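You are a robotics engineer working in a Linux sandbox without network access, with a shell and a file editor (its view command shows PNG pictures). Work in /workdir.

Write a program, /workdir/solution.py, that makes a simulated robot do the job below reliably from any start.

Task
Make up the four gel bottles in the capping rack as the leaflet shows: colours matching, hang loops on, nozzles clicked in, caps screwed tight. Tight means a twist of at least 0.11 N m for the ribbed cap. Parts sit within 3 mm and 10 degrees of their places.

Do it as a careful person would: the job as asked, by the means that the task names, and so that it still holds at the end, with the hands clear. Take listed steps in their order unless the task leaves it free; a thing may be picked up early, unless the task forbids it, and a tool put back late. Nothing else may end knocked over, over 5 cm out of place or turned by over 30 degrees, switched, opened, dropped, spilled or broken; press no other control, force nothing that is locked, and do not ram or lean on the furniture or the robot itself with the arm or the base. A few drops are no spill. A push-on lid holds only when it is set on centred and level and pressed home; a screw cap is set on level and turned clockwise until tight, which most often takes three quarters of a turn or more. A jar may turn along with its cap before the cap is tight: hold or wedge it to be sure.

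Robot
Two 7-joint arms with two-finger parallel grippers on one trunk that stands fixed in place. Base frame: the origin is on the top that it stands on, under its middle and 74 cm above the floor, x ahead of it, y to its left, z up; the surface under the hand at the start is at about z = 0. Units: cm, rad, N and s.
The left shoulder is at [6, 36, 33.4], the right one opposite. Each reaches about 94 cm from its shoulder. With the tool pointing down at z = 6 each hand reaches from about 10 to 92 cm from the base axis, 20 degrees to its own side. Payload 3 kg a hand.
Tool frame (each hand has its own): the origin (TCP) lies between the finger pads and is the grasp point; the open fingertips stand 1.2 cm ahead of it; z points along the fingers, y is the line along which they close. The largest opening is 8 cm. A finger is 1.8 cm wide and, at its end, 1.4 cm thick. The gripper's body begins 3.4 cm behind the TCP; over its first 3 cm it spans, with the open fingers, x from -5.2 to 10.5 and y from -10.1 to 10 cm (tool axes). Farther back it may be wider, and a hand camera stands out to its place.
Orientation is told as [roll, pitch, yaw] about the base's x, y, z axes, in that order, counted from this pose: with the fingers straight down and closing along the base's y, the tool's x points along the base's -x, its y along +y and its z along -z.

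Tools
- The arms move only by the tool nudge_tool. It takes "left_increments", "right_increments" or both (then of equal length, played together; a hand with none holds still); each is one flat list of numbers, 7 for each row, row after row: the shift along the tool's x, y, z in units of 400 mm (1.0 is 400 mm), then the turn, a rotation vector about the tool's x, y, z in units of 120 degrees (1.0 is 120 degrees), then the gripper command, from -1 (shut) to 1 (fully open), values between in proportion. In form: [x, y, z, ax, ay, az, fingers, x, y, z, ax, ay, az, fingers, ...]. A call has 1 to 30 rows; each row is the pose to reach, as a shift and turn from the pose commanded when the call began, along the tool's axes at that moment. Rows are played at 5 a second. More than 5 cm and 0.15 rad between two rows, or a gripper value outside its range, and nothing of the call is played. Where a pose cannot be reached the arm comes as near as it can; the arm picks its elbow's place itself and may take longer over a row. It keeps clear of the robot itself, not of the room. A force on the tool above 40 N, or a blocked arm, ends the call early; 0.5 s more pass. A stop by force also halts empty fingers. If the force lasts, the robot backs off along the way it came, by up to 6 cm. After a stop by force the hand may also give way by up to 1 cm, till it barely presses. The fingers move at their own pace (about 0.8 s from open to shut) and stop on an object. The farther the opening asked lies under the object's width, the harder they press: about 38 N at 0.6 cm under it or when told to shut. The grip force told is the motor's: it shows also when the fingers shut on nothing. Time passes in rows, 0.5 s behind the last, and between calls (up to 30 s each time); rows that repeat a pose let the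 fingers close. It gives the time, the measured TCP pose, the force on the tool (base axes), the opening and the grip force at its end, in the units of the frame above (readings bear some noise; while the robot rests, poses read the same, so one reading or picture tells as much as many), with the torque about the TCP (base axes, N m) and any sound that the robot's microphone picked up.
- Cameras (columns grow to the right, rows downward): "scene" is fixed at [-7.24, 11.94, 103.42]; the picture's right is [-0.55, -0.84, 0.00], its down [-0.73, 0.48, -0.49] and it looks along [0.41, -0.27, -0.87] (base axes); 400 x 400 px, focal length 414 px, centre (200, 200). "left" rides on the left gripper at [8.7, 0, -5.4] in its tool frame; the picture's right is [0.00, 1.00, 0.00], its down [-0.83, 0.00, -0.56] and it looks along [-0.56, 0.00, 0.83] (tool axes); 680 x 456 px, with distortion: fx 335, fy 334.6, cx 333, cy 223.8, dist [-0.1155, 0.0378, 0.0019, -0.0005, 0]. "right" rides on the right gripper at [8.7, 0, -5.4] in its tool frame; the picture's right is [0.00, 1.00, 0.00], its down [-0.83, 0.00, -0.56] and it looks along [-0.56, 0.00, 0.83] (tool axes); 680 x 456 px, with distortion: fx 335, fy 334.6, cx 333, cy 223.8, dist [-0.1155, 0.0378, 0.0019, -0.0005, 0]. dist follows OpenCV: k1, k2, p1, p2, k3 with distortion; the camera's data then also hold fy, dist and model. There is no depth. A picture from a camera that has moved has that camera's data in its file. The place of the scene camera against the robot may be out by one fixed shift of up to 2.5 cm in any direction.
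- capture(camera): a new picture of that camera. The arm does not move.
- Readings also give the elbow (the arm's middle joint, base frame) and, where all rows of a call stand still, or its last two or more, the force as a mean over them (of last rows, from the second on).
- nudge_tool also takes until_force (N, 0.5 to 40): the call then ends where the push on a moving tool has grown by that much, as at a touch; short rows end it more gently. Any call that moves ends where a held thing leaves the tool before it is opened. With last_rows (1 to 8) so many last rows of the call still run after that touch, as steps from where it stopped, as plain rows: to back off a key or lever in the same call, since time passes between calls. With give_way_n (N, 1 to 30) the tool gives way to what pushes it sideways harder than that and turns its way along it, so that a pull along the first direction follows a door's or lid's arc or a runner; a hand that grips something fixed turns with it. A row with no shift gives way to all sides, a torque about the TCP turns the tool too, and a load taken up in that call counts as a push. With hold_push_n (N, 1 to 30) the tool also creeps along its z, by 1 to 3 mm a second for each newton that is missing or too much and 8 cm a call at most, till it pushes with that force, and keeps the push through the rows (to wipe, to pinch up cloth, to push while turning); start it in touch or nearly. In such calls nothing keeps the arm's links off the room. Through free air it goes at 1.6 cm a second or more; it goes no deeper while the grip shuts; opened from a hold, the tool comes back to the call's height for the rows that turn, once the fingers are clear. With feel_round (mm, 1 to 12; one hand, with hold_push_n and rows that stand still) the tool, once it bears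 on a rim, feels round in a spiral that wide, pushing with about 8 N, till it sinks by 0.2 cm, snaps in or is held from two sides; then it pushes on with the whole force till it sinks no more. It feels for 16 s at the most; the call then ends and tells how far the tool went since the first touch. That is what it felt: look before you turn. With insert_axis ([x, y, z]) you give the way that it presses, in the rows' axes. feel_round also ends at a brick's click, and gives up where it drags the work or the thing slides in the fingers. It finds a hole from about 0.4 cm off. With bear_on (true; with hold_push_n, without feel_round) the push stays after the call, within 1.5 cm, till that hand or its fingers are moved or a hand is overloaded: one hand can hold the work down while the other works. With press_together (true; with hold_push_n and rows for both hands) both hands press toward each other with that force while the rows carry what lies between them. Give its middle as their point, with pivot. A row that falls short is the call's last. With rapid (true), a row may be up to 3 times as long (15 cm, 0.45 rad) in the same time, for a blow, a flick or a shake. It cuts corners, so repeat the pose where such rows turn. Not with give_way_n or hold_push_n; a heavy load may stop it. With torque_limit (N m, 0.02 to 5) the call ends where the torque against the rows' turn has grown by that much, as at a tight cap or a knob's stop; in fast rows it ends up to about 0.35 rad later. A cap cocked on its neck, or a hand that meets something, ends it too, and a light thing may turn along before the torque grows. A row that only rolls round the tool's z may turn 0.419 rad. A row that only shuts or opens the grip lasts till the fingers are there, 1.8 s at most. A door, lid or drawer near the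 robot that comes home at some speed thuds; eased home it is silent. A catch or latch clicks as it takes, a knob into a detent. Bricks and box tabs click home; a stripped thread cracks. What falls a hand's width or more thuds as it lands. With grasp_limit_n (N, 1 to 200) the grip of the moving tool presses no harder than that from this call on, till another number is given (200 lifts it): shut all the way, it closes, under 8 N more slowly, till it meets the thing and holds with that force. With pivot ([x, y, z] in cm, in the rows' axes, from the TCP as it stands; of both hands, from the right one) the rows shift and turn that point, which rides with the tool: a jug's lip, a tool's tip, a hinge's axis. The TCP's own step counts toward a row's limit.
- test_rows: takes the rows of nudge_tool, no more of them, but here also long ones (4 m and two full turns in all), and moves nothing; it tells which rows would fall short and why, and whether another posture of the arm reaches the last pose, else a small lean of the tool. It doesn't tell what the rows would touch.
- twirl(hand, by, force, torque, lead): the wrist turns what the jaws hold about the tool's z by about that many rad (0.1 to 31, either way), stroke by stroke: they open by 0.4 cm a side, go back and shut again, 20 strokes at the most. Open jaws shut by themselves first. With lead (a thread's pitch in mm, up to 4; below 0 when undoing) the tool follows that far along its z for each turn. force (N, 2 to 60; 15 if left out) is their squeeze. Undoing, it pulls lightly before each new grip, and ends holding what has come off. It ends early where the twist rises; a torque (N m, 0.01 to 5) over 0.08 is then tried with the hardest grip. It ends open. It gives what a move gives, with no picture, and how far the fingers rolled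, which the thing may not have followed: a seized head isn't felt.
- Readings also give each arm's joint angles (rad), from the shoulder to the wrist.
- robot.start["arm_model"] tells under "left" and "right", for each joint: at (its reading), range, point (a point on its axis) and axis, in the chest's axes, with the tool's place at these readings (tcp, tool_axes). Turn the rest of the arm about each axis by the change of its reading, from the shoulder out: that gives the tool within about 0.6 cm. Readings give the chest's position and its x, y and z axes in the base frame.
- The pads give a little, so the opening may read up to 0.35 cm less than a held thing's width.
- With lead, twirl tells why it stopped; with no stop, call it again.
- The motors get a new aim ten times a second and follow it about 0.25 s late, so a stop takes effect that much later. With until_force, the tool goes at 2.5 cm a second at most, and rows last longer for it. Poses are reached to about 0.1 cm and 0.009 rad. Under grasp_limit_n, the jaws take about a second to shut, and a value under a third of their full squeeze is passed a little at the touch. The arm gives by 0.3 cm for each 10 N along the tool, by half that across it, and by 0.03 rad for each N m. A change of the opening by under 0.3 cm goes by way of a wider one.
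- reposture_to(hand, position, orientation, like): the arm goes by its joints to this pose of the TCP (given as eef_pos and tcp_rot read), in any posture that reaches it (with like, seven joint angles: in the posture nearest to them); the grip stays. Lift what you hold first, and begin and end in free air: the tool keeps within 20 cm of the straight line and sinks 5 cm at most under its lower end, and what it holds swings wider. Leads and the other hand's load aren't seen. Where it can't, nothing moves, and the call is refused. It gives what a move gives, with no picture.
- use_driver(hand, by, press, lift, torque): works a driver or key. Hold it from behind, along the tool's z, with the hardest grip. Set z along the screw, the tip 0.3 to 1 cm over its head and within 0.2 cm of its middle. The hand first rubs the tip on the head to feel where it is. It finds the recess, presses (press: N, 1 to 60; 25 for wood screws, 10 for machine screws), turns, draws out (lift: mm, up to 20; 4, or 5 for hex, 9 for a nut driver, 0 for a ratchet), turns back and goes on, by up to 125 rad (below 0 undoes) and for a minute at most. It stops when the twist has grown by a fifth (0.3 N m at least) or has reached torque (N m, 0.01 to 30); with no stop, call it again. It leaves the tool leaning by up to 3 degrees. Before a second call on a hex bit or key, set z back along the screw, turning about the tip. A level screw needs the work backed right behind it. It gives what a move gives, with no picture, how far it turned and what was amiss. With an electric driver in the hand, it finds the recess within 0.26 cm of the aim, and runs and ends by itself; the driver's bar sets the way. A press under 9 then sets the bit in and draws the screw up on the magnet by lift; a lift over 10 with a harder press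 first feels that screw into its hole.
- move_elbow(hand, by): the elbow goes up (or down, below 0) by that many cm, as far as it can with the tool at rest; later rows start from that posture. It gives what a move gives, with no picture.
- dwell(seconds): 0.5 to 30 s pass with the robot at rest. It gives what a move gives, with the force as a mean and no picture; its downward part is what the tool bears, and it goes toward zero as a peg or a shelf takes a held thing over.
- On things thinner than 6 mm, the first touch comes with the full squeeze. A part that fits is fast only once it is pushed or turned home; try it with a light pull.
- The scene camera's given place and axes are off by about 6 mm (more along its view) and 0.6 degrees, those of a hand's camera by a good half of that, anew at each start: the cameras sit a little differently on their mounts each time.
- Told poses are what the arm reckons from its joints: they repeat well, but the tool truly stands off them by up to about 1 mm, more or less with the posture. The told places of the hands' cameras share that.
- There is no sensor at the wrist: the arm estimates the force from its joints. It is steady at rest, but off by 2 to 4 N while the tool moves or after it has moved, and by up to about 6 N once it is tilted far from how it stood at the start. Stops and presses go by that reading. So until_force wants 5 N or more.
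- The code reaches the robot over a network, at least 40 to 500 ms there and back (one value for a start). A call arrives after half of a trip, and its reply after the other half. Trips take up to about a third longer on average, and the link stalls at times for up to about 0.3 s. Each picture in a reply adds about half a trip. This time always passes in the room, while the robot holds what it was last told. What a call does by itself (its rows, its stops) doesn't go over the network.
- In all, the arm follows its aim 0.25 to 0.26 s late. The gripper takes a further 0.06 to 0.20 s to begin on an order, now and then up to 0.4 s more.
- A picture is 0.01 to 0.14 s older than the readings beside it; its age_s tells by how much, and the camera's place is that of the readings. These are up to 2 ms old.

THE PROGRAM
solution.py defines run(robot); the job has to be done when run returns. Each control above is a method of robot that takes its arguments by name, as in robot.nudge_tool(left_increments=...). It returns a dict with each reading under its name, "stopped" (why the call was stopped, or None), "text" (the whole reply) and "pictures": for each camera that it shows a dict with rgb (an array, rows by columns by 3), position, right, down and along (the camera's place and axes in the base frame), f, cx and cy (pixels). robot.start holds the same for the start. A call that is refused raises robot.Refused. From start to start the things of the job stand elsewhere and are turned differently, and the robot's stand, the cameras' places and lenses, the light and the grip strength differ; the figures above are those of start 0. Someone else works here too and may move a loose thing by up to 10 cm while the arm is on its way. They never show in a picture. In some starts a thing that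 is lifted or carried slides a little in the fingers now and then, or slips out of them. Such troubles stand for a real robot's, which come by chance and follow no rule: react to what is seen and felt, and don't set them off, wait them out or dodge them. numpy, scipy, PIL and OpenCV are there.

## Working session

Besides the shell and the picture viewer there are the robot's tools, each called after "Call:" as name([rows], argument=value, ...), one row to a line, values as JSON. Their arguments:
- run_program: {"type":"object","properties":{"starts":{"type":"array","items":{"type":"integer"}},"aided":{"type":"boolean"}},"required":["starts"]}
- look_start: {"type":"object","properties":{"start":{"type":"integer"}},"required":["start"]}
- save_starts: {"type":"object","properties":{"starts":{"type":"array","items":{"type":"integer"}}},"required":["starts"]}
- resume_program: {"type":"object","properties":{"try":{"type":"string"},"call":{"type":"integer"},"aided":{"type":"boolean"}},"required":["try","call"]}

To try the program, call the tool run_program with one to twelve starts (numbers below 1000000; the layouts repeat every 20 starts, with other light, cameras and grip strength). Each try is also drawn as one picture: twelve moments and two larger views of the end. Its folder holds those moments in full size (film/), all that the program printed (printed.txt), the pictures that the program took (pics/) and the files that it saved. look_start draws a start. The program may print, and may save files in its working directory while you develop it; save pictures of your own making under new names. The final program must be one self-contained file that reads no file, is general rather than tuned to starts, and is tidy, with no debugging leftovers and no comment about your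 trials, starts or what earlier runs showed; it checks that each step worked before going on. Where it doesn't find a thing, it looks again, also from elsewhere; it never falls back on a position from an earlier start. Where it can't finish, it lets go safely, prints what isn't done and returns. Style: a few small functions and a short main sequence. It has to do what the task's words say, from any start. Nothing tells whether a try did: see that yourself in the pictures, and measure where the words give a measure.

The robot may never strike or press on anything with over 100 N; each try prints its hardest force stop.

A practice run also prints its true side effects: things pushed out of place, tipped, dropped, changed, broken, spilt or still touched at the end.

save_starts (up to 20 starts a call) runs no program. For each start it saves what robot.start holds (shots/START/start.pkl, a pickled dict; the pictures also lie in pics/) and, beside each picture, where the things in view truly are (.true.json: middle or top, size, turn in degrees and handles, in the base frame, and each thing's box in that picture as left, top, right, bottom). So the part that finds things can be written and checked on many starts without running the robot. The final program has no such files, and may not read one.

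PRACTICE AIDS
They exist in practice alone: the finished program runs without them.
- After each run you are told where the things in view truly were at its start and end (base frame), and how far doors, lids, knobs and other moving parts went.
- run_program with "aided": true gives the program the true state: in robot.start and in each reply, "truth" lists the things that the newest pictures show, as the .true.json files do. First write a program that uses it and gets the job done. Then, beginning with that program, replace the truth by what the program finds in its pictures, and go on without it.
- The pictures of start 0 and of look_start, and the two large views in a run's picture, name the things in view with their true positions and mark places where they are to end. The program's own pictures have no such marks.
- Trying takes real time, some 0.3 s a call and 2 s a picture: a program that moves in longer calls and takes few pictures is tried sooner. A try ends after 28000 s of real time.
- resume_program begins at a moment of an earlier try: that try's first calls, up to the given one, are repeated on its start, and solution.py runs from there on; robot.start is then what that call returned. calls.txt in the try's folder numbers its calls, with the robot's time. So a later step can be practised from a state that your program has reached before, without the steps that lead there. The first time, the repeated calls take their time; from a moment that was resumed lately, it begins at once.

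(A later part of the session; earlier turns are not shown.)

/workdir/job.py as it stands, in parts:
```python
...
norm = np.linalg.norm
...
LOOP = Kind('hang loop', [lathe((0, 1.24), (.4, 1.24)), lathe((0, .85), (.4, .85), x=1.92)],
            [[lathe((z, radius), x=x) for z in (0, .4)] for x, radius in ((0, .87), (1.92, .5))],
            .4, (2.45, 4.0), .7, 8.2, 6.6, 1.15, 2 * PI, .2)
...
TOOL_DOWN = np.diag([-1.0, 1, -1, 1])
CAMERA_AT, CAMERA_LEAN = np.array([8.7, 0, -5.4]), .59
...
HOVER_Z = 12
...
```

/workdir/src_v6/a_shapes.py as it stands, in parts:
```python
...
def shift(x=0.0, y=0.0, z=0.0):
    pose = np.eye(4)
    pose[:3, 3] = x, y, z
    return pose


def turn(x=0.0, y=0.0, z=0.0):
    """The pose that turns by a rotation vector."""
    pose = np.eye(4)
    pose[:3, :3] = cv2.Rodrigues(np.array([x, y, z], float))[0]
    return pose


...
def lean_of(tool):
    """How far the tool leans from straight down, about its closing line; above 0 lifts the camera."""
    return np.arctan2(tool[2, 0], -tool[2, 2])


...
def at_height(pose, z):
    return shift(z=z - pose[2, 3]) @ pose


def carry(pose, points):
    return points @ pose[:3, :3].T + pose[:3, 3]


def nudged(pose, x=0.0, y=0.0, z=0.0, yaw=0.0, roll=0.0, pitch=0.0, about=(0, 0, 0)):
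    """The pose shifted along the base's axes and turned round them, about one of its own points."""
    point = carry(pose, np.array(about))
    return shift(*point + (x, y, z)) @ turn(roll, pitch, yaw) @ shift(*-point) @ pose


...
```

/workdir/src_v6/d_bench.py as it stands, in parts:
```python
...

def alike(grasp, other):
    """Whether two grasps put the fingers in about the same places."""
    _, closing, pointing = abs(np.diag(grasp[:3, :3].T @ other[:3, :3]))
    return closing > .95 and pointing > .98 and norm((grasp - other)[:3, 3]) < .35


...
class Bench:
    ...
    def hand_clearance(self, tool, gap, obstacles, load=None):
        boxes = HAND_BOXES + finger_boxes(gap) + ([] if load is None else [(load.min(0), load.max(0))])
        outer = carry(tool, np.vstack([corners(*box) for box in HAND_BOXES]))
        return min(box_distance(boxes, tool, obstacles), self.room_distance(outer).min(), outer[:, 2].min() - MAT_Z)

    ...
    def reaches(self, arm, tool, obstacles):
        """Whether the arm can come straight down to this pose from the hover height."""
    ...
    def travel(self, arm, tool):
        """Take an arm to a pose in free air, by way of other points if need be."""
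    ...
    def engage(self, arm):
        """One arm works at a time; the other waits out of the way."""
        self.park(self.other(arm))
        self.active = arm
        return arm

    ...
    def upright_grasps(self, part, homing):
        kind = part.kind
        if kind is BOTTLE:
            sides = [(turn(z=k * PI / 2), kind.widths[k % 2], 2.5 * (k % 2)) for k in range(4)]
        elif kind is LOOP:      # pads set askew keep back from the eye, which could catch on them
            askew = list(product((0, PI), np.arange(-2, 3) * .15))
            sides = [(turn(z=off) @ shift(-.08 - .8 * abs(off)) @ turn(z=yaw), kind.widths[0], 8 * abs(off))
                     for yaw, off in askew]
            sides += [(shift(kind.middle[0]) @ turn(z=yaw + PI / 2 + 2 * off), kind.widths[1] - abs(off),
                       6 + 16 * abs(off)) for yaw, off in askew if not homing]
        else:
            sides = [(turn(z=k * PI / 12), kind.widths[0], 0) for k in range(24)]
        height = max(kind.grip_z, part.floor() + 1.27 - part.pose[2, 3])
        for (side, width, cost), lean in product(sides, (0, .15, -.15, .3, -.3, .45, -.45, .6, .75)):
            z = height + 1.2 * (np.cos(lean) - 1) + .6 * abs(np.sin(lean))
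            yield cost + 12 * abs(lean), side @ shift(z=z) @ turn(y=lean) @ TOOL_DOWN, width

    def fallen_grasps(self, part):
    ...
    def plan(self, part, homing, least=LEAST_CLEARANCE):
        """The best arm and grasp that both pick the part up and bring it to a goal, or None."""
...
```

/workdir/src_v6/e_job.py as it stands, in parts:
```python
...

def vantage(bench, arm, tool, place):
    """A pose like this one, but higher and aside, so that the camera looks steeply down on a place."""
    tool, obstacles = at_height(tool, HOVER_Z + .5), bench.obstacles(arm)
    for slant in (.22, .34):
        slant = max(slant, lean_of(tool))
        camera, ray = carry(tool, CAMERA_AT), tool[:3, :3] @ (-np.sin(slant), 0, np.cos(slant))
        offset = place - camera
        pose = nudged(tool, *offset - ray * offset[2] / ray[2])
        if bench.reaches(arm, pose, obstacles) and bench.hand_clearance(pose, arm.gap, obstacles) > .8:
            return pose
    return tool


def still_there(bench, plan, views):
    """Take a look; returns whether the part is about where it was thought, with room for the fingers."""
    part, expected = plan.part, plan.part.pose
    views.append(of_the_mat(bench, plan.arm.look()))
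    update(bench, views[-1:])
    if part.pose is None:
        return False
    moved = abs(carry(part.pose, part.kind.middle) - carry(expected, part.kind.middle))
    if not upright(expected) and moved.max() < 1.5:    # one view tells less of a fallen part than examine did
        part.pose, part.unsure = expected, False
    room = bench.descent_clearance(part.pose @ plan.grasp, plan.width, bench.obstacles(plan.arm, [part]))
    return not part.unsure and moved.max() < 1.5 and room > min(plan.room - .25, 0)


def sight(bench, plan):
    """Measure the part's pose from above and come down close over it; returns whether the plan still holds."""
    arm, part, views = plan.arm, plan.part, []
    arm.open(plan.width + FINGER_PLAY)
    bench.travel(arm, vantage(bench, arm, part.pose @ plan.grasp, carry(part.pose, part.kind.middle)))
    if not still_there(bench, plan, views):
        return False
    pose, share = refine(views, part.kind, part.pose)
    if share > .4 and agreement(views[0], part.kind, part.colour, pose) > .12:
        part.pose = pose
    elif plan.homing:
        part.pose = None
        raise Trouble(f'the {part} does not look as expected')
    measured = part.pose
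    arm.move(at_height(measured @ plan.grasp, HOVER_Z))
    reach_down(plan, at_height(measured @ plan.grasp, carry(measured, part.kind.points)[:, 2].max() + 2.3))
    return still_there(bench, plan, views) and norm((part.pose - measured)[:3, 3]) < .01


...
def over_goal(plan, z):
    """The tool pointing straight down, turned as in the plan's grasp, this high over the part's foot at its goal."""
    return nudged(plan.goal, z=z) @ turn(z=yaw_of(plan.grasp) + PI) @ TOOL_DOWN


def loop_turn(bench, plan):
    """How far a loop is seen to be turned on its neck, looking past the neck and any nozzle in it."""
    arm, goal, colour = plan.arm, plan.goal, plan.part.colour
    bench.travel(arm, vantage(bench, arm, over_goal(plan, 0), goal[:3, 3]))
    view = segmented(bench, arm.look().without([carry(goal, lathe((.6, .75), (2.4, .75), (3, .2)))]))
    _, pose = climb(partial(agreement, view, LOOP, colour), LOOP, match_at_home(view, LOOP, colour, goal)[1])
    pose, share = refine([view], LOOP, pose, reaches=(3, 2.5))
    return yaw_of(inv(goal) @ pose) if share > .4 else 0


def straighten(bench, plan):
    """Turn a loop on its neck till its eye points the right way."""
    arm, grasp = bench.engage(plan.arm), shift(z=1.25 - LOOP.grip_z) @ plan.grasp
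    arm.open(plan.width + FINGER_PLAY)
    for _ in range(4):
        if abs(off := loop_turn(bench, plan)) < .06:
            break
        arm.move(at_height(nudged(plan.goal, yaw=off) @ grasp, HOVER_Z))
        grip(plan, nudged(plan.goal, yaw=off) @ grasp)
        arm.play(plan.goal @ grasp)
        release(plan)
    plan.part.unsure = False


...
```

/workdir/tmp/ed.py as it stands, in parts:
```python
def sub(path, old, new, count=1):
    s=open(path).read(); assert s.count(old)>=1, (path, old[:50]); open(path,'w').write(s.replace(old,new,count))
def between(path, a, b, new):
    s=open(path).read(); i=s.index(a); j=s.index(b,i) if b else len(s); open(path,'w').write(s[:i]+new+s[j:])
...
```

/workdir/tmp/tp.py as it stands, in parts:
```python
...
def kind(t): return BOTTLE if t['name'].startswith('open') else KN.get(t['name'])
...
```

```bash
cd /workdir; cat src/c_arm.py; cat src/a_shapes.py; cat tmp/tp.py; cat tmp/ed.py; cat tmp/build.sh
```

```text
# ---------------------------------------------------------------- the arms

GRIP_FORCE = 32
LEAST_GAP = .15      # fingers that shut further than this hold nothing
HAND_BOXES = [((-2.5, -10.1, -11), (2.5, 10.1, -3.4)), ((-5.2, -1.7, -9), (0, 1.7, -4.3)),
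              ((7, -1.8, -8.5), (10.6, 1.8, -3.6)), ((0, -2, -11), (10.6, 2, -6))]


class Arm:
    """One arm: its kinematics, its last readings and its plain moves."""

    def __init__(self, robot, side):
        self.robot, self.side, self.sign = robot, side, 1 if side == 'left' else -1
        model, chest = robot.start['arm_model'][side], shift(*robot.start['chest position'])
        chest[:3, :3] = np.transpose(robot.start['chest axes'])
        self.zero, self.limits = np.array(model['at']), np.array(model['range'])
        self.pivots = carry(chest, np.array(model['point']))
        self.axes = np.array(model['axis']) @ chest[:3, :3].T
        self.axes /= norm(self.axes, axis=1, keepdims=True)
        self.tip = chest @ shift(*model['tcp'])
        self.tip[:3, :3] = Rotation.from_matrix(chest[:3, :3] @ np.transpose(model['tool_axes'])).as_matrix()
        self.mount = np.zeros(6)    # correction of the camera's told pose
        self.rack = None            # the rack's pose as this arm reckons it
        self.load = None            # points of the held part, in the tool frame
        self.clicked = False        # a click was heard since the fingers last shut
        self.fingers = 1.0
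        self.note(robot.start)
        self.aim = self.tool

    def forward(self, joints):
        """The tool's pose, and a point on each joint's axis with its direction."""
        rotations = Rotation.from_rotvec(self.axes * (joints - self.zero)[:, None]).as_matrix()
        pose, pivots, axes = np.eye(4), [], []
        for pivot, axis, rotation in zip(self.pivots, self.axes, rotations):
            pivots.append(carry(pose, pivot))
            axes.append(pose[:3, :3] @ axis)
            pose[:3, 3] += pose[:3, :3] @ (pivot - rotation @ pivot)
            pose[:3, :3] = pose[:3, :3] @ rotation
        return pose @ self.tip, np.array(pivots), np.array(axes)

    def solve(self, tool, near=None, spare=0.0):
        """Joint angles for a pose, elbow up and inside their ranges with something to spare, or None."""
        out = carry(tool, np.array([0, 0, -20.6])) - self.pivots[1]
        if not 22 < norm(out) < 83:
            return None
        bearing = np.arctan2(out[1], out[0])
        roll = self.sign * (np.arctan2(-tool[0, 1], tool[1, 1]) - bearing)
        middle = self.limits[6].mean()
        roll = (roll - middle + PI) % (2 * PI) + middle - PI
        joints = np.array([-self.sign * bearing, .3, 0, 2.1, 0, .8, roll] if near is None else near)
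        for _ in range(20):
            pose, pivots, axes = self.forward(joints)
            error = np.r_[(tool - pose)[:3, 3] / 40, cv2.Rodrigues((tool @ inv(pose))[:3, :3])[0].ravel()]
            if norm(error) < 5e-4:
                room = min(*np.ptp(self.limits, axis=1) / 2 - abs(joints - self.limits.mean(1)) - .04,
                           joints[3] - .55, joints[5] - .2, 1.55 - abs(joints[4]))
                return joints if room > spare else None
            jacobian = np.vstack([np.cross(axes, pose[:3, 3] - pivots).T / 40, axes.T]) * (1, 1, 0, 1, 1, 1, 1)
            step = jacobian.T @ np.linalg.solve(jacobian @ jacobian.T + 1e-4 * np.eye(6), error)
            joints = joints + step * min(1, .6 / abs(step).max())
        return None

    def links(self, joints):
        """The tool's pose, and spheres (x, y, z, radius) round the links from the elbow on."""
        tool, pivots, axes = self.forward(joints)
        elbow, wrist, inward = pivots[3], pivots[5], -self.sign * axes[5]
        return tool, np.array([[*centre, radius] for centre, radius in [
            (elbow + 4.5 * axes[3], 7.5), (elbow - 4.5 * axes[3], 7.5), (pivots[2], 7),
            (.7 * elbow + .3 * wrist, 7), (.35 * elbow + .65 * wrist + 6 * inward, 6.5),
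            (wrist + 7 * inward, 6.5), (wrist, 6.5),
            (carry(tool, np.array([0, 0, -22])), 5.8), (carry(tool, np.array([0, 0, -14])), 5.3)]])

    def column(self):
        """Spheres round the upright foot of the arm."""
        return np.array([[*self.pivots[1][:2], z, 7.5] for z in range(0, 36, 5)])

    def body(self):
        """Spheres round the whole arm as it stands, for the other one to keep clear of."""
        tool, pivots, axes = self.forward(self.joints)
        upper = [[*pivots[1] + side * 5.5 * axes[1], 7.5] for side in (1, -1)] + [[*pivots[1:3].mean(0), 7.5]]
        hand = carry(tool, np.vstack([corners(*box) for box in HAND_BOXES + finger_boxes(self.gap)]))
        return np.vstack([self.column(), upper, self.links(self.joints)[1], np.c_[hand, np.full(len(hand), 2)]])

    def note(self, reply):
        self.reply = reply
        self.joints = np.array(reply[self.side + '_joint angles'], float)
        self.gap = reply[self.side + '_finger_gap']
        self.tool = shift(*reply[self.side + '_eef_pos'])
        self.tool[:3, :3] = Rotation.from_euler('xyz', reply[self.side + '_tcp_rot']).as_matrix() @ TOOL_DOWN[:3, :3]

    def call(self, control, **arguments):
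        """Use one of the robot's controls; returns why it stopped early, or ''."""
        try:
            self.note(getattr(self.robot, control)(**arguments))
        except self.robot.Refused as refusal:
            raise Trouble(f'the {self.side} arm refused a move: {refusal}') from None
        self.clicked |= 'snap' in self.reply['text']
        self.aim = self.tool.copy()
        return self.reply['stopped'] or ''

    def swing(self, tool, joints):
        """Go to a pose by the joints, through free air; returns False if the robot finds no way."""
        angles = Rotation.from_matrix((tool @ TOOL_DOWN)[:3, :3]).as_euler('xyz')
        try:
            stopped = self.call('reposture_to', hand=self.side, position=tool[:3, 3].tolist(),
                                orientation=angles.tolist(), like=joints.tolist())
        except Trouble:
            return False
        if stopped:
            raise Trouble(stopped)
        self.aim = tool
        return True

    def play(self, tool, step=2.5, rest=0, **options):
        """Send the rows of one straight move; returns whether a touch ended it."""
        start, way = self.aim, inv(self.aim) @ tool
        count = int(np.clip(np.ceil(max(norm(way[:3, 3]) / step, norm(turn_of(way)) / .12)), 1, 30 - rest))
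        last = np.r_[way[:3, 3] / 40, turn_of(way) / np.radians(120)]
        rows = [[*last * min(k / count, 1), self.fingers] for k in range(1, count + rest + 1)]
        stopped = self.call('nudge_tool', **{self.side + '_increments': np.ravel(rows).tolist()}, **options)
        if not stopped:
            self.aim = tool
        elif 'asked' not in stopped:
            raise Trouble(stopped)
        else:   # after a touch the robot's aim stays on the line of the move
            line = (tool - start)[:3, 3]
            self.aim[:3, 3] = start[:3, 3] + line * ((self.tool - start)[:3, 3] @ line) / (line @ line + 1e-9)
        return bool(stopped)

    def distance(self, tool):
        return norm((self.tool - tool)[:3, 3])

    def move(self, tool):
        """Go straight to a pose through free air."""
        for _ in range(2):
            self.play(tool)
            if self.distance(tool) < .2:
                return
            self.aim = self.tool
        if self.distance(tool) > .5:
            raise Trouble(f'the {self.side} arm fell short of {tool[:3, 3].round(1)}')

    def touch(self, tool, force=8, step=.2):
        """Go slowly towards a pose; returns whether something was met on the way."""
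        return self.play(tool, step, until_force=force) or self.distance(tool) > .3

    def rise_to(self, z):
        if z > self.tool[2, 3] + .1:
            self.move(at_height(self.aim, z))

    def open(self, gap):
        self.fingers, self.load = min(gap / 4 - 1, 1), None
        if abs(self.gap - gap) > .2:
            self.play(self.aim, rest=1)

    def shut(self):
        self.fingers, self.clicked = -1.0, False
        self.play(self.aim, rest=1, grasp_limit_n=GRIP_FORCE)

    def twirl(self, by, **options):
        """Turn a cap stroke by stroke, following its thread; returns why it stopped."""
        stopped = self.call('twirl', hand=self.side, by=by, force=20, lead=2.5 * np.sign(by), **options)
        self.fingers = self.gap / 4 - 1
        return stopped

    def look(self):
        return View(self.robot.capture(camera=self.side)['pictures'][self.side], self.tool, self.gap, self.mount)

"""Make up four gel bottles in the capping rack: bottles, hang loops, nozzles, caps.

Lengths are in cm and angles in rad. A pose is a 4 x 4 matrix in the base frame. A part's own
frame has its origin under its middle, z along its axis and x along its longer side.
"""
from contextlib import suppress
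from copy import copy
from dataclasses import dataclass, field, replace
from functools import cache, partial
from itertools import chain, permutations, product

import cv2
import numpy as np
from scipy.ndimage import gaussian_filter1d
from scipy.optimize import least_squares
from scipy.spatial.transform import Rotation

PI = np.pi
inv = np.linalg.inv
norm = np.linalg.norm


class Trouble(Exception):
    """A step went wrong; it may be tried again."""


# ---------------------------------------------------------------- poses and shapes

def shift(x=0.0, y=0.0, z=0.0):
    pose = np.eye(4)
    pose[:3, 3] = x, y, z
    return pose


def turn(x=0.0, y=0.0, z=0.0):
    """The pose that turns by a rotation vector."""
    pose = np.eye(4)
    pose[:3, :3] = cv2.Rodrigues(np.array([x, y, z], float))[0]
    return pose


def turn_of(pose):
    return Rotation.from_matrix(pose[:3, :3]).as_rotvec()


def yaw_of(pose):
    return np.arctan2(pose[1, 0], pose[0, 0])


def lean_of(tool):
    """How far the tool leans from straight down, about its closing line; above 0 lifts the camera."""
    return np.arctan2(tool[2, 0], -tool[2, 2])


def upright(pose):
    return pose[2, 2] > .85


def at_height(pose, z):
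    return shift(z=z - pose[2, 3]) @ pose


def carry(pose, points):
    return points @ pose[:3, :3].T + pose[:3, 3]


def nudged(pose, x=0.0, y=0.0, z=0.0, yaw=0.0, roll=0.0, pitch=0.0, about=(0, 0, 0)):
    """The pose shifted along the base's axes and turned round them, about one of its own points."""
    point = carry(pose, np.array(about))
    return shift(*point + (x, y, z)) @ turn(roll, pitch, yaw) @ shift(*-point) @ pose


def beyond(points, size):
    """How far points lie outside a rectangle round the origin."""
    return (abs(points[..., :2]) - np.divide(size, 2)).max(-1)


def best(rated):
    """Of (value, ...) tuples, the one with the highest value."""
    return max(rated, key=lambda entry: entry[0], default=(-9, None))


def solid(*levels, x=0.0, squareness=2.0):
    """Points of a convex body with rounded cross-sections (height, half length, half width)."""
    angles = np.arange(32) * PI / 16
    cos, sin = np.cos(angles), np.sin(angles)
    size = (abs(cos) ** squareness + abs(sin) ** squareness) ** (-1 / squareness)
    return np.vstack([np.c_[x + a * cos * size, b * sin * size, np.full(32, z)] for z, a, b in levels])


def lathe(*levels, x=0.0):
    return solid(*[(z, radius, radius) for z, radius in levels], x=x)


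def corners(low, high):
    return np.array(list(product(*zip(low, high))), float)


@dataclass(frozen=True, eq=False)
class Kind:
    name: str
    solids: list        # convex bodies that make up the outline
    holes: list         # both rims of each hole through a flat part
    height: float
    widths: tuple       # across y and across x, where the fingers hold it
    grip_z: float       # height of the TCP over the part's foot
    entry_z: float      # height of the foot over the table where it first can touch its place
    home_z: float       # the same where it is home
    slack: float        # it has gone in when it is held no higher than this over home
    repeat: float       # it looks the same after this turn; 0 for a round part
    least: float        # least agreement of a view that shows it at home

    @property
    def points(self):
        return np.vstack(self.solids)

    @property
    def middle(self):
        return (self.points.min(0) + self.points.max(0)) / 2

    def resting(self, pose, z):
        """The pose raised or lowered till the part's lowest point is at this height."""
        return shift(z=z - carry(pose, self.points)[:, 2].min()) @ pose


BOTTLE = Kind('bottle', [solid((0, 1.72, 1.22), (.2, 1.84, 1.34), (4.7, 1.84, 1.34), (5.1, 1.6, 1.1),
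                               squareness=3.6), lathe((5.1, .8), (6.8, .8))],
              [], 6.8, (2.7, 3.7), 4.8, 3.2, 1.4, 1.0, PI, -.05)
LOOP = Kind('hang loop', [lathe((0, 1.24), (.4, 1.24)), lathe((0, .85), (.4, .85), x=1.92)],
            [[lathe((z, radius), x=x) for z in (0, .4)] for x, radius in ((0, .87), (1.92, .5))],
            .4, (2.45, 4.0), .7, 8.2, 6.6, 1.15, 2 * PI, .2)
NOZZLE = Kind('nozzle', [lathe((0, .5), (.2, .57), (.7, .57)), lathe((.6, .75), (1.4, .75)),
                         lathe((1.4, .35), (2, .18))], [], 2.0, (1.5,), 1.95, 8.2, 7.6, .45, 0, .25)
CAP = Kind('cap', [lathe((0, 1.18), (2.85, 1.18), (2.9, 1.12))], [], 2.9, (2.36,), 2.45, 9.6, 7.55, .35, 0, .35)
STEPS = (BOTTLE, LOOP, NOZZLE, CAP)
TIGHT_Z = 6.95          # height of a cap's foot when it is screwed down

HUES = {'green': 3.42, 'yellow': -1.44, 'pink': .24, 'purple': 1.29}
WOOD_HUE = -.95
MAT_SIZE, MAT_Z, PEG_Z = (34, 80), .6, 1.4
RACK_SIZE, RACK_Z, POCKETS_Y, PATCH_X = (6.76, 26.92), 3.2, (-9.9, -3.3, 3.3, 9.9), -2.43
TOOL_DOWN = np.diag([-1.0, 1, -1, 1])
CAMERA_AT, CAMERA_LEAN = np.array([8.7, 0, -5.4]), .59


def finger_boxes(gap):
    """Both fingers at this opening, as (low corner, high corner) in the tool frame."""
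    boxes = [((-.9, gap / 2, -.9), (.9, gap / 2 + 1.5, 1.2)), ((-1.1, gap / 2, -3.4), (1.1, gap / 2 + 2.6, -.9))]
    return boxes + [((low[0], -high[1], low[2]), (high[0], -low[1], high[2])) for low, high in boxes]

# offline planning test with true layouts
from tv import *
import job
KN={'hang loop':LOOP,'dropper nozzle':NOZZLE,'ribbed cap':CAP}
def kind(t): return BOTTLE if t['name'].startswith('open') else KN.get(t['name'])
class Fake:
    class Refused(Exception): pass
    def __init__(s,n): s.start=pickle.load(open(f'/workdir/shots/{n}/start.pkl','rb'))
def swing(self,tool,joints): self.tool=self.aim=tool; self.joints=joints; N[0]+=1; return True
Arm.swing=swing; N=[0]
def mk(s):
    b=Bench(Fake(s)); T=truth(data(s)); rk=rackpos(T)
    b.engage(b.arms[0])
    for y in (-24,4): b.travel(b.arms[0],from_above(37,y))
    b.mat=shift(rk[0]+5.5,rk[1],.6); b.pockets=dict(zip(HUES,POCKETS_Y[::-1]))
    for a in b.arms:
        b.engage(a); rack=shift(*rk,3.2); a.look=lambda:None; job.fit_mount=lambda v,r:(r,0); calibrate(b,a,rack)
    for y in (8, 28): b.travel(a, from_above(*b.mat[:2, 3] + (3, y)))
    for k in STEPS:
        ts=[t for t in T if kind(t) is k]
        if k is BOTTLE: ts.sort(key=lambda t:['mint','lemon','rose','lavender'].index(t['name'].split()[1]))
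        if k is LOOP: ts=[dict(centre=[rk[0]+x+.75,rk[1]+y],yaw=0) for x,y in ((-.5,-27.5),(6,-27.5),(5,-20.5),(-1.5,-20.5))]
        for p,t in zip([p for p in b.parts if p.kind is k],ts): p.pose=shift(t['centre'][0]-.75*(k is LOOP),t['centre'][1],1.4 if k is LOOP else .6)@turn(z=np.radians(t['yaw']))
    return b
def sim(b):
      out=''
      for p in b.parts:
        if p.kind is not BOTTLE and abs(p.pose-b.active.rack)[0,3]<12 and b.gets_hemmed_in(p):
            pl=b.plan(p,False); out+=f'hemmed {p} {p.pose[:2,3]} {pl is not None} '
            if pl: p.pose=pl.goal
      for k in STEPS:
        for i in range(9):
            left=[p for p in b.parts if p.kind is k and not p.done]
            if not left: break
            pl=b.choose(left); p=pl.part; a=b.engage(pl.arm); a.gap=pl.width+1.1; t=p.pose@pl.grasp
            v=vantage(b,a,t,carry(p.pose,p.kind.middle)); b.travel(a,v)
            if p.kind is LOOP and p.pose[2,3]>1: b.pegs.append(p.pose)
            p.pose=None; a.load=carry(inv(pl.grasp),p.kind.points); a.gap=pl.width
            t=at_height(t,HOVER_Z+pl.grasp[2,3]); a.swing(t,a.solve(t))
            b.travel(a,at_height(pl.goal,HOVER_Z)@pl.grasp); p.pose=pl.goal; p.done=pl.homing; a.load=None
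            out+=a.side[0].upper()+('' if pl.homing else f'<{p}>')+("'" if norm((v-t)[:2,3])<.01 else '')+(f'({pl.cost:.1f},{np.degrees(lean_of(pl.grasp)):.0f}d)' if pl.cost>4 else '')
        out+=' '
      for a in b.arms: b.park(a)
      return out
if __name__=='__main__':
  for s in map(int,sys.argv[1:] or range(20)):
    t0=time.time(); N[0]=0; out=''
    try:
      b=mk(s); out=f'[{N[0]}] '; out+=sim(b)
    except Trouble as e: out+=f' TROUBLE {e}'
    print(s,round(time.time()-t0,1),N[0],out)
def sub(path, old, new, count=1):
    s=open(path).read(); assert s.count(old)>=1, (path, old[:50]); open(path,'w').write(s.replace(old,new,count))
def between(path, a, b, new):
    s=open(path).read(); i=s.index(a); j=s.index(b,i) if b else len(s); open(path,'w').write(s[:i]+new+s[j:])
S,V,A,B,E=['/workdir/src/'+n+'.py' for n in ('a_shapes','b_vision','c_arm','d_bench','e_job')]
cd /workdir; cat src/[a-z]_*.py > job.py
```

```bash
cd /workdir; python3 tmp/sm.py 048_start113 'choose.*pink.*loop' 30 | cut -c1-220; cat tmp/p6.py; cat tmp/sm.py
```

```text
172 choose: pink loop left cost 6.9 lean 0 homing False
186 choose: pink loop left cost 1.2 lean 0 homing True tilt -0.5
204 try_home: pink loop True short 0.1 at [30.4 -10. 6.5] yaw 2.8 zz 1 | [31.3, -10.0, 7.0] yaw 1.0 tilt 11
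207 seen_at_home: pink loop True | [31.2, -9.9, 6.8] yaw -1.0 tilt 0
212 Trouble with the pink loop: the fingers did not close on the pink loop
256 seen_at_home: pink loop True | [31.2, -9.9, 6.8] yaw -1.0 tilt 0
261 Trouble with the pink loop: the fingers did not close on the pink loop
305 seen_at_home: pink loop True | [31.2, -9.9, 6.8] yaw -1.0 tilt 0
310 Trouble with the pink loop: the fingers did not close on the pink loop
354 seen_at_home: pink loop True | [31.2, -9.9, 6.8] yaw -1.0 tilt 0
359 Trouble with the pink loop: the fingers did not close on the pink loop
403 seen_at_home: pink loop True | [31.2, -9.9, 6.8] yaw -1.0 tilt 0
408 Trouble with the pink loop: the fingers did not close on the pink loop
452 seen_at_home: pink loop True | [31.2, -9.9, 6.8] yaw -1.0 tilt 0
457 Trouble with the pink loop: the fingers did not close on the pink loop
501 seen_at_home: pink loop True | [31.2, -9.9, 6.8] yaw 0.0 tilt 0
503 choose: yellow nozzle right cost 1.0 lean 0 homing True
522 try_home: yellow nozzle True short -0.0 at [30.4 -3.3 7.6] yaw 179.9 zz 1 | [30.5, -3.3, 8.6] yaw -134.0 tilt 0
525 seen_at_home: yellow nozzle True | [30.4, -3.3, 8.6] yaw -134.0 tilt 0
525 choose: pink nozzle right cost 0.0 lean 0 homing True
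540 try_home: pink nozzle True short -0.0 at [30.3 -9.9 7.6] yaw 180.0 zz 1 | [30.5, -9.9, 8.6] yaw -131.0 tilt 0
543 seen_at_home: pink nozzle True | [30.4, -9.9, 8.6] yaw -131.0 tilt 1
543 choose: green nozzle right cost 1.8 lean 9 homing True
558 try_home: green nozzle True short -0.0 at [30.4 3.2 7.6] yaw 180.0 zz 1 | [30.5, 3.3, 8.6] yaw -117.0 tilt 1
561 seen_at_home: green nozzle True | [30.4, 3.3, 8.6] yaw -117.0 tilt 1
561 choose: purple nozzle left cost 2.8 lean 9 homing True
578 try_home: purple nozzle True short -0.0 at [30.4 -16.5 7.5] yaw 180.0 zz 1 | [30.5, -16.6, 8.6] yaw -139.0 tilt 0
581 seen_at_home: purple nozzle True | [30.4, -16.5, 8.6] yaw -139.0 tilt 1
581 choose: yellow cap left cost 0.0 lean 0 homing True tilt -0.0
584 choose: yellow cap left cost 0.0 lean 0 homing True tilt -0.0
from tp import *
old=Bench.upright_grasps; LIM=float(sys.argv[1])
def ug(self,part,homing):
    for c,g,w in old(self,part,homing):
        if part.kind is LOOP and w<3 and abs((yaw_of(g)+PI/2)%PI-PI/2)>LIM: continue
        yield c,g,w
Bench.upright_grasps=ug
for s in map(int,sys.argv[2:]):
    b=mk(s)
    for p in b.parts[:4]: p.pose=b.home(p,b.arms[0])@turn(z=PI/2); p.done=True
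    out=''
    for i in range(9):
        left=[p for p in b.parts if p.kind is LOOP and not p.done]
        if not left: break
        try: pl=b.choose(left)
        except Trouble: out+='FAIL'; break
        p=pl.part; b.engage(pl.arm)
        if p.pose[2,3]>1: b.pegs.append(p.pose)
        p.pose=pl.goal; p.done=pl.homing
        out+=f" {p.colour[:2]}:{pl.arm.side[0]}{'' if pl.homing else '*'}{(yaw_of(pl.grasp)+PI/2)%PI-PI/2:+.2f}/{lean_of(pl.grasp):.2f}/r{pl.room:.1f}"
    print(s,out)
import re,sys
# compact story of a run from the first DROP/Trouble on
run=sys.argv[1]; pat=sys.argv[2] if len(sys.argv)>2 else 'DROP|Trouble|^!'; n=int(sys.argv[3]) if len(sys.argv)>3 else 20; k=int(sys.argv[4]) if len(sys.argv)>4 else 0
call=0; out=[]
for l in open(f'/workdir/runs/{run}/log.txt'):
    m=re.match(r'\s+#(\d+)',l)
    if m: call=m[1]
    if re.match(r'(DROP|Trouble|!|choose|sight.*False|examine|update|seen_at|try_home|Giving|Traceback|Not done)',l):
        l=re.sub(r' \([\d.]+s\)','',l.strip()); l=re.sub(r'\s+',' ',l).replace('hang ','').replace('true ','').replace('[ ','[').replace(' ]',']').replace('=== ','').replace('.000','').replace(' tilt 0.00','')
        l=re.sub(r'(\d\.\d)\d+',r'\1',l); out.append(f'{call} {l[:150]}')
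idx=[i for i,l in enumerate(out) if re.search(pat,l.split(' ',1)[1])]
print('\n'.join(out[idx[k]:idx[k]+n]))
```

```bash
cd /workdir; awk '/#204 /,/#216 /' runs/048_start113/log.txt | cut -c1-230 | head -50; echo ......; awk '/#452 /,/#460 /' runs/048_start113/log.txt | cut -c1-230 | head -30;  awk '/#496 /,/#504 /' runs/048_start113/log.txt | cut -c1-230 | head -30
```

```text
  #204 t322.5 nudge_ l [30.24, -10.02, 7.91] rot[-0.005, 0.004, 3.104] F[-0.3, -0.5, 1.3] gap 2.32 {'until_force': 7} STOP stopped in row 6 (left hand): the force on the tool changed by as much as was asked; the c 
      lag [-0.03 -0.02  0.65]
try_home (0.4s): pink hang loop True short 0.15 at [ 30.49 -10.     6.55] yaw 2.8 zz 1.000 | true [31.3, -10.0, 7.0] yaw 1.0 tilt 11
  #205 t323.7 nudge_ l [30.24, -10.02, 7.9] rot[-0.005, 0.004, 3.104] F[0.0, -0.5, 0.2] gap 3.53   
      lag [-0.03 -0.02 -0.01]
  #206 t324.9 nudge_ l [30.23, -9.99, 14.0] rot[-0.002, 0.005, 3.101] F[0.2, -0.8, 0.2] gap 3.53   
      lag [-0.04  0.01  0.  ]
  #207 capture left
seen_at_home (0.2s): pink hang loop True | true [31.2, -9.9, 6.8] yaw -1.0 tilt 0
  #208 t326.2 repost l [24.35, -9.42, 12.53] rot[0.0, 0.005, 3.041] F[0.0, 0.7, 1.0] gap 3.53   
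  #209 capture left
refine (0.0s): hang loop [30.48 -9.92  6.55] yaw -0.8 zz 1.000 share 0.77 | true [31.2, -9.9, 6.8] yaw -1.0 tilt 0
  #210 t327.8 nudge_ l [30.31, -9.96, 11.94] rot[-0.003, 0.0, 2.978] F[-0.1, -1.1, -0.4] gap 3.53   
      lag [ 0.04  0.01 -0.06]
  #211 t330.0 nudge_ l [30.3, -9.95, 8.37] rot[-0.003, 0.002, 2.978] F[0.5, -1.2, 0.7] gap 3.53 {'until_force': 8}  
      lag [ 0.03  0.02 -0.03]
  #212 t331.4 nudge_ l [30.3, -9.95, 8.38] rot[-0.003, 0.002, 2.979] F[0.8, -1.0, 0.6] gap 1.6 {'grasp_limit_n': 32}  
      lag [ 0.03  0.02 -0.02]
Trouble with the pink hang loop: the fingers did not close on the pink hang loop
  #213 t332.6 nudge_ l [30.3, -9.95, 8.38] rot[-0.003, 0.002, 2.979] F[0.5, -1.1, 0.5] gap 3.5   
      lag [ 0.03  0.02 -0.02]
  #214 t333.8 nudge_ l [30.25, -9.98, 13.99] rot[-0.002, 0.002, 2.978] F[0.5, -0.8, -1.3] gap 3.5   
      lag [-0.02 -0.01 -0.01]
  #215 t338.6 repost l [34.49, -9.94, 31.66] rot[0.002, 0.588, 0.0] F[0.8, -0.3, -3.0] gap 3.5   
  #216 capture left
......
  #452 capture left
seen_at_home (0.2s): pink hang loop True | true [31.2, -9.9, 6.8] yaw -1.0 tilt 0
  #453 t1252.9 repost l [24.32, -9.41, 12.5] rot[0.001, 0.0, 3.044] F[-0.4, 0.5, -0.5] gap 3.53   
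  #454 capture left
refine (0.0s): hang loop [30.47 -9.88  6.55] yaw -0.7 zz 1.000 share 0.74 | true [31.2, -9.9, 6.8] yaw -1.0 tilt 0
  #455 t1254.4 nudge_ l [30.28, -10.01, 11.99] rot[-0.002, -0.003, 2.982] F[0.0, -0.6, 0.3] gap 3.53   
      lag [ 0.01 -0.04 -0.01]
  #456 t1256.6 nudge_ l [30.31, -9.97, 8.38] rot[-0.002, -0.001, 2.984] F[0.4, -1.1, 0.5] gap 3.53 {'until_force': 8}  
      lag [ 0.04 -0.   -0.02]
  #457 t1258.0 nudge_ l [30.32, -9.97, 8.38] rot[-0.002, -0.001, 2.984] F[0.5, -1.0, 0.6] gap 1.63 {'grasp_limit_n': 32}  
      lag [ 0.05 -0.   -0.02]
Trouble with the pink hang loop: the fingers did not close on the pink hang loop
  #458 t1259.2 nudge_ l [30.32, -9.97, 8.38] rot[-0.002, -0.001, 2.984] F[0.5, -1.2, 0.5] gap 3.53   
      lag [ 0.05 -0.   -0.02]
  #459 t1260.4 nudge_ l [30.25, -9.95, 13.94] rot[-0.002, -0.001, 2.982] F[-0.1, -1.4, -0.7] gap 3.53   
      lag [-0.02  0.02 -0.06]
  #460 t1265.2 repost l [34.52, -9.95, 31.64] rot[0.002, 0.59, -0.002] F[0.0, -1.3, -2.5] gap 3.53   
  #496 t1417.2 repost r [44.95, -33.52, 23.97] rot[-0.004, -0.002, 3.14] F[-1.6, -0.2, -0.2] gap 3.84   
  #497 capture right
  #498 t1430.0 repost r [32.03, -35.03, 52.99] rot[0.002, 0.004, 1.57] F[0.4, -0.7, -1.4] gap 3.84   
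  #499 t1432.7 repost l [35.28, -10.03, 16.99] rot[-0.002, 0.002, 3.04] F[-0.7, -0.4, 0.2] gap 3.53   
  #500 t1433.6 repost l [30.26, -10.02, 14.0] rot[0.0, 0.004, 3.042] F[0.1, -1.2, -0.6] gap 3.53   
  #501 capture left
seen_at_home (0.3s): pink hang loop True | true [31.2, -9.9, 6.8] yaw 0.0 tilt 0
  #502 t1435.0 repost l [24.33, -9.43, 12.49] rot[0.002, 0.004, 3.042] F[1.2, -0.4, -0.6] gap 3.53   
  #503 capture left
refine (0.0s): hang loop [30.45 -9.97  6.55] yaw 0.2 zz 1.000 share 0.78 | true [31.2, -9.9, 6.8] yaw 0.0 tilt 0
choose (0.6s): === yellow nozzle right cost 1.0 lean 0 homing True tilt 0.00
  #504 t1438.7 repost l [31.91, 34.99, 58.02] rot[0.005, 0.0, -1.574] F[0.0, -0.3, -0.8] gap 3.53   
```

```bash
cd /workdir/tmp; python3 - <<'EOF'
from ed import *
sub(B, '''def alike(grasp, other):''', '''def leaning_height(height, lean):
    """How high a leaning tool stands when its fingertips are as low as those of an upright one at this height."""
    return height + 1.2 * (np.cos(lean) - 1) + .6 * abs(np.sin(lean))


def alike(grasp, other):''')
sub(B, '''            z = height + 1.2 * (np.cos(lean) - 1) + .6 * abs(np.sin(lean))
            yield cost + 12 * abs(lean), side @ shift(z=z) @ turn(y=lean) @ TOOL_DOWN, width
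''', '''            yield cost + 12 * abs(lean), side @ shift(z=leaning_height(height, lean)) @ turn(y=lean) @ TOOL_DOWN, width
''')
between(E, 'def vantage(', 'def still_there(', '''def vantage(bench, arm, place, *tools):
    """A pose like one of these, but higher and aside, so that the camera looks steeply down on a place."""
    tools, obstacles = [at_height(tool, HOVER_Z + .5) for tool in tools], bench.obstacles(arm)
    for tool, slant in product(tools, (.22, .34)):
        slant = max(slant, lean_of(tool))
        camera, ray = carry(tool, CAMERA_AT), tool[:3, :3] @ (-np.sin(slant), 0, np.cos(slant))
        offset = place - camera
        pose = nudged(tool, *offset - ray * offset[2] / ray[2])
        if bench.reaches(arm, pose, obstacles) and bench.hand_clearance(pose, arm.gap, obstacles) > .8:
            return pose
    return tools[-1]


''')
sub(E, "vantage(bench, arm, part.pose @ plan.grasp, carry(part.pose, part.kind.middle))", "vantage(bench, arm, carry(part.pose, part.kind.middle), part.pose @ plan.grasp)")
sub(E, "vantage(bench, arm, over_goal(plan, 0), goal[:3, 3])", "vantage(bench, arm, goal[:3, 3], over_goal(plan, 0), goal @ plan.grasp)")
sub(E, "    arm, grasp = bench.engage(plan.arm), shift(z=1.25 - LOOP.grip_z) @ plan.grasp\n", "    arm, grasp = bench.engage(plan.arm), at_height(plan.grasp, leaning_height(1.25, lean_of(plan.grasp)))\n")
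sub('/workdir/tmp/tp.py', "vantage(b,a,t,carry(p.pose,p.kind.middle))", "vantage(b,a,carry(p.pose,p.kind.middle),t)")
sub('/workdir/tmp/tp.py', "p.done=pl.homing; a.load=None\n", """p.done=pl.homing; a.load=None
            if p.kind is LOOP and pl.homing:
                a.gap=pl.width+1.1; b.travel(a,at_height(pl.goal@pl.grasp,14)); w=vantage(b,a,pl.goal[:3,3],over_goal(pl,0),pl.goal@pl.grasp); b.travel(a,w)
                d=pl.goal[:3,3]-carry(w,CAMERA_AT); out+=f'<{np.degrees(np.arccos(-d[2]/norm(d))):.0f}>'
""")
EOF
sh build.sh; cd /workdir/tmp; grep -n "vantage" *.py | cut -c1-150; (python3 tp.py 0 1 2 3 4 & python3 tp.py 5 6 7 8 9 & python3 tp.py 10 11 12 13 14 & python3 tp.py 15 16 17 18 19; wait) 2>&1 | cut -c1-260; nproc
```

```text
ed8.py:2:between(E,'def vantage(','def still_there(','''def vantage(bench, arm, tool, place):
ed8.py:16:sub(E,'bench.travel(arm, vantage(bench, plan))','bench.travel(arm, vantage(bench, arm, part.pose @ plan.grasp, carry(part.pose, part.kind.mi
ed8.py:25:    bench.travel(arm, vantage(bench, arm, over_goal(plan, 0), goal[:3, 3]))
tp.py:36:            v=vantage(b,a,carry(p.pose,p.kind.middle),t); b.travel(a,v)
tp.py:42:                a.gap=pl.width+1.1; b.travel(a,at_height(pl.goal@pl.grasp,14)); w=vantage(b,a,pl.goal[:3,3],over_goal(pl,0),pl.goal@pl.grasp)
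0 33.2 79 [16] RRRL' <13>L<13>L<13>L<13>L LLR'L LLL(5.6,-26d)L(6.8,17d) 
1 28.4 77 [15] RRRR <13>L<13>L<13>L<13>L RRRL LLLL(6.3,-26d) 
2 42.9 79 [15] LLRL(10.0,43d) <13>L<13>L<13>L<13>L(4.0,17d) LLRR' RRL'L 
3 31.4 79 [15] LRRR <13>L<13>L<13>L<13>L LLRR LL'LL 
4 41.1 77 [16] LLLL(4.3,9d) <13>L<13>L<13>L<13>L(6.5,0d) RRRR RLL(5.3,-17d)L(4.8,9d) 
5 57.2 80 [16] LRR'R <13>L<13>L<13>L<13>L RR'RR RLLL'(5.4,26d) 
6 25.1 77 [15] R'RRR(7.3,9d) <13>L<13>L<13>L<13>L LRRR RRLL 
7 35.5 76 [14] RR'R'L(4.6,17d) <13>L<13>L<13>L<13>L LRRR RRRL 
8 32.6 80 [16] LRRR <13>L<13>L<13>L<13>L LRRR LLL(4.0,-17d)R(6.4,-26d) 
9 69.1 79 [16] R'RRL <13>L<13>L<13>L<13>L(6.3,0d) LLRR' RRL(6.6,-17d)L(5.7,9d) 
10 20.8 80 [15] LRLR(10.3,-26d) <13>L<13>L<13>L<13>L LLLR' RRRR 
11 67.8 88 [15] RLR(4.6,17d)R(15.0,43d) <13>L<13>L<13>L<13>L(4.1,17d) RRR(4.3,17d)R(5.8,26d) RLLL(10.4,43d) 
12 77.8 86 [15] RRL'(5.4,17d)R(7.7,17d) <13>L<13>L<13>L<13>L(4.0,17d) LLRR(5.4,26d) RRLR'(7.7,17d) 
13 34.3 84 [16] LLR'R <13>L<13>L<13>LL<pink hang loop>(6.9,0d)<13>L RRRL LLLL' 
14 19.2 79 [15] RRRR'(7.4,9d) <13>L<13>L<13>L<13>L LLLR RRRL 
15 52.3 78 [15] RRLL(4.3,9d) <13>L<13>L<13>L<13>L LRRL(8.2,34d) RRR'R'(4.8,-9d) 
16 33.0 83 [16] LRR'L <13>L<13>L<13>L<13>L LLLR RLRL(7.8,-17d) 
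17 34.7 78 [15] RRRR' <13>L<13>L<13>L<13>L LLLR(7.0,26d) RRRR 
18 66.4 84 [15] hemmed yellow cap [18.  -0.6] True RRRR'(4.4,9d) <13>L<13>L<13>L<13>L(5.1,0d) R'RRL LLLR 
19 45.4 82 [15] LR'(7.1,-17d)R(8.6,34d)L(10.7,34d) <13>L<13>L<13>L<0>L(5.4,26d) RRRL(10.0,43d) RRRL' 
2
```

```bash
cd /workdir; cp tmp/devsol.py solution.py; awk 'length>120' job.py | wc -l; cat tmp/devsol.py | head -80
```

```text
0
import sys; sys.path.insert(0,'/workdir')
import importlib, job, dev, devtrace
def run(robot):
    importlib.reload(job); importlib.reload(dev); importlib.reload(devtrace)
    dev.main(job, devtrace, robot)
```

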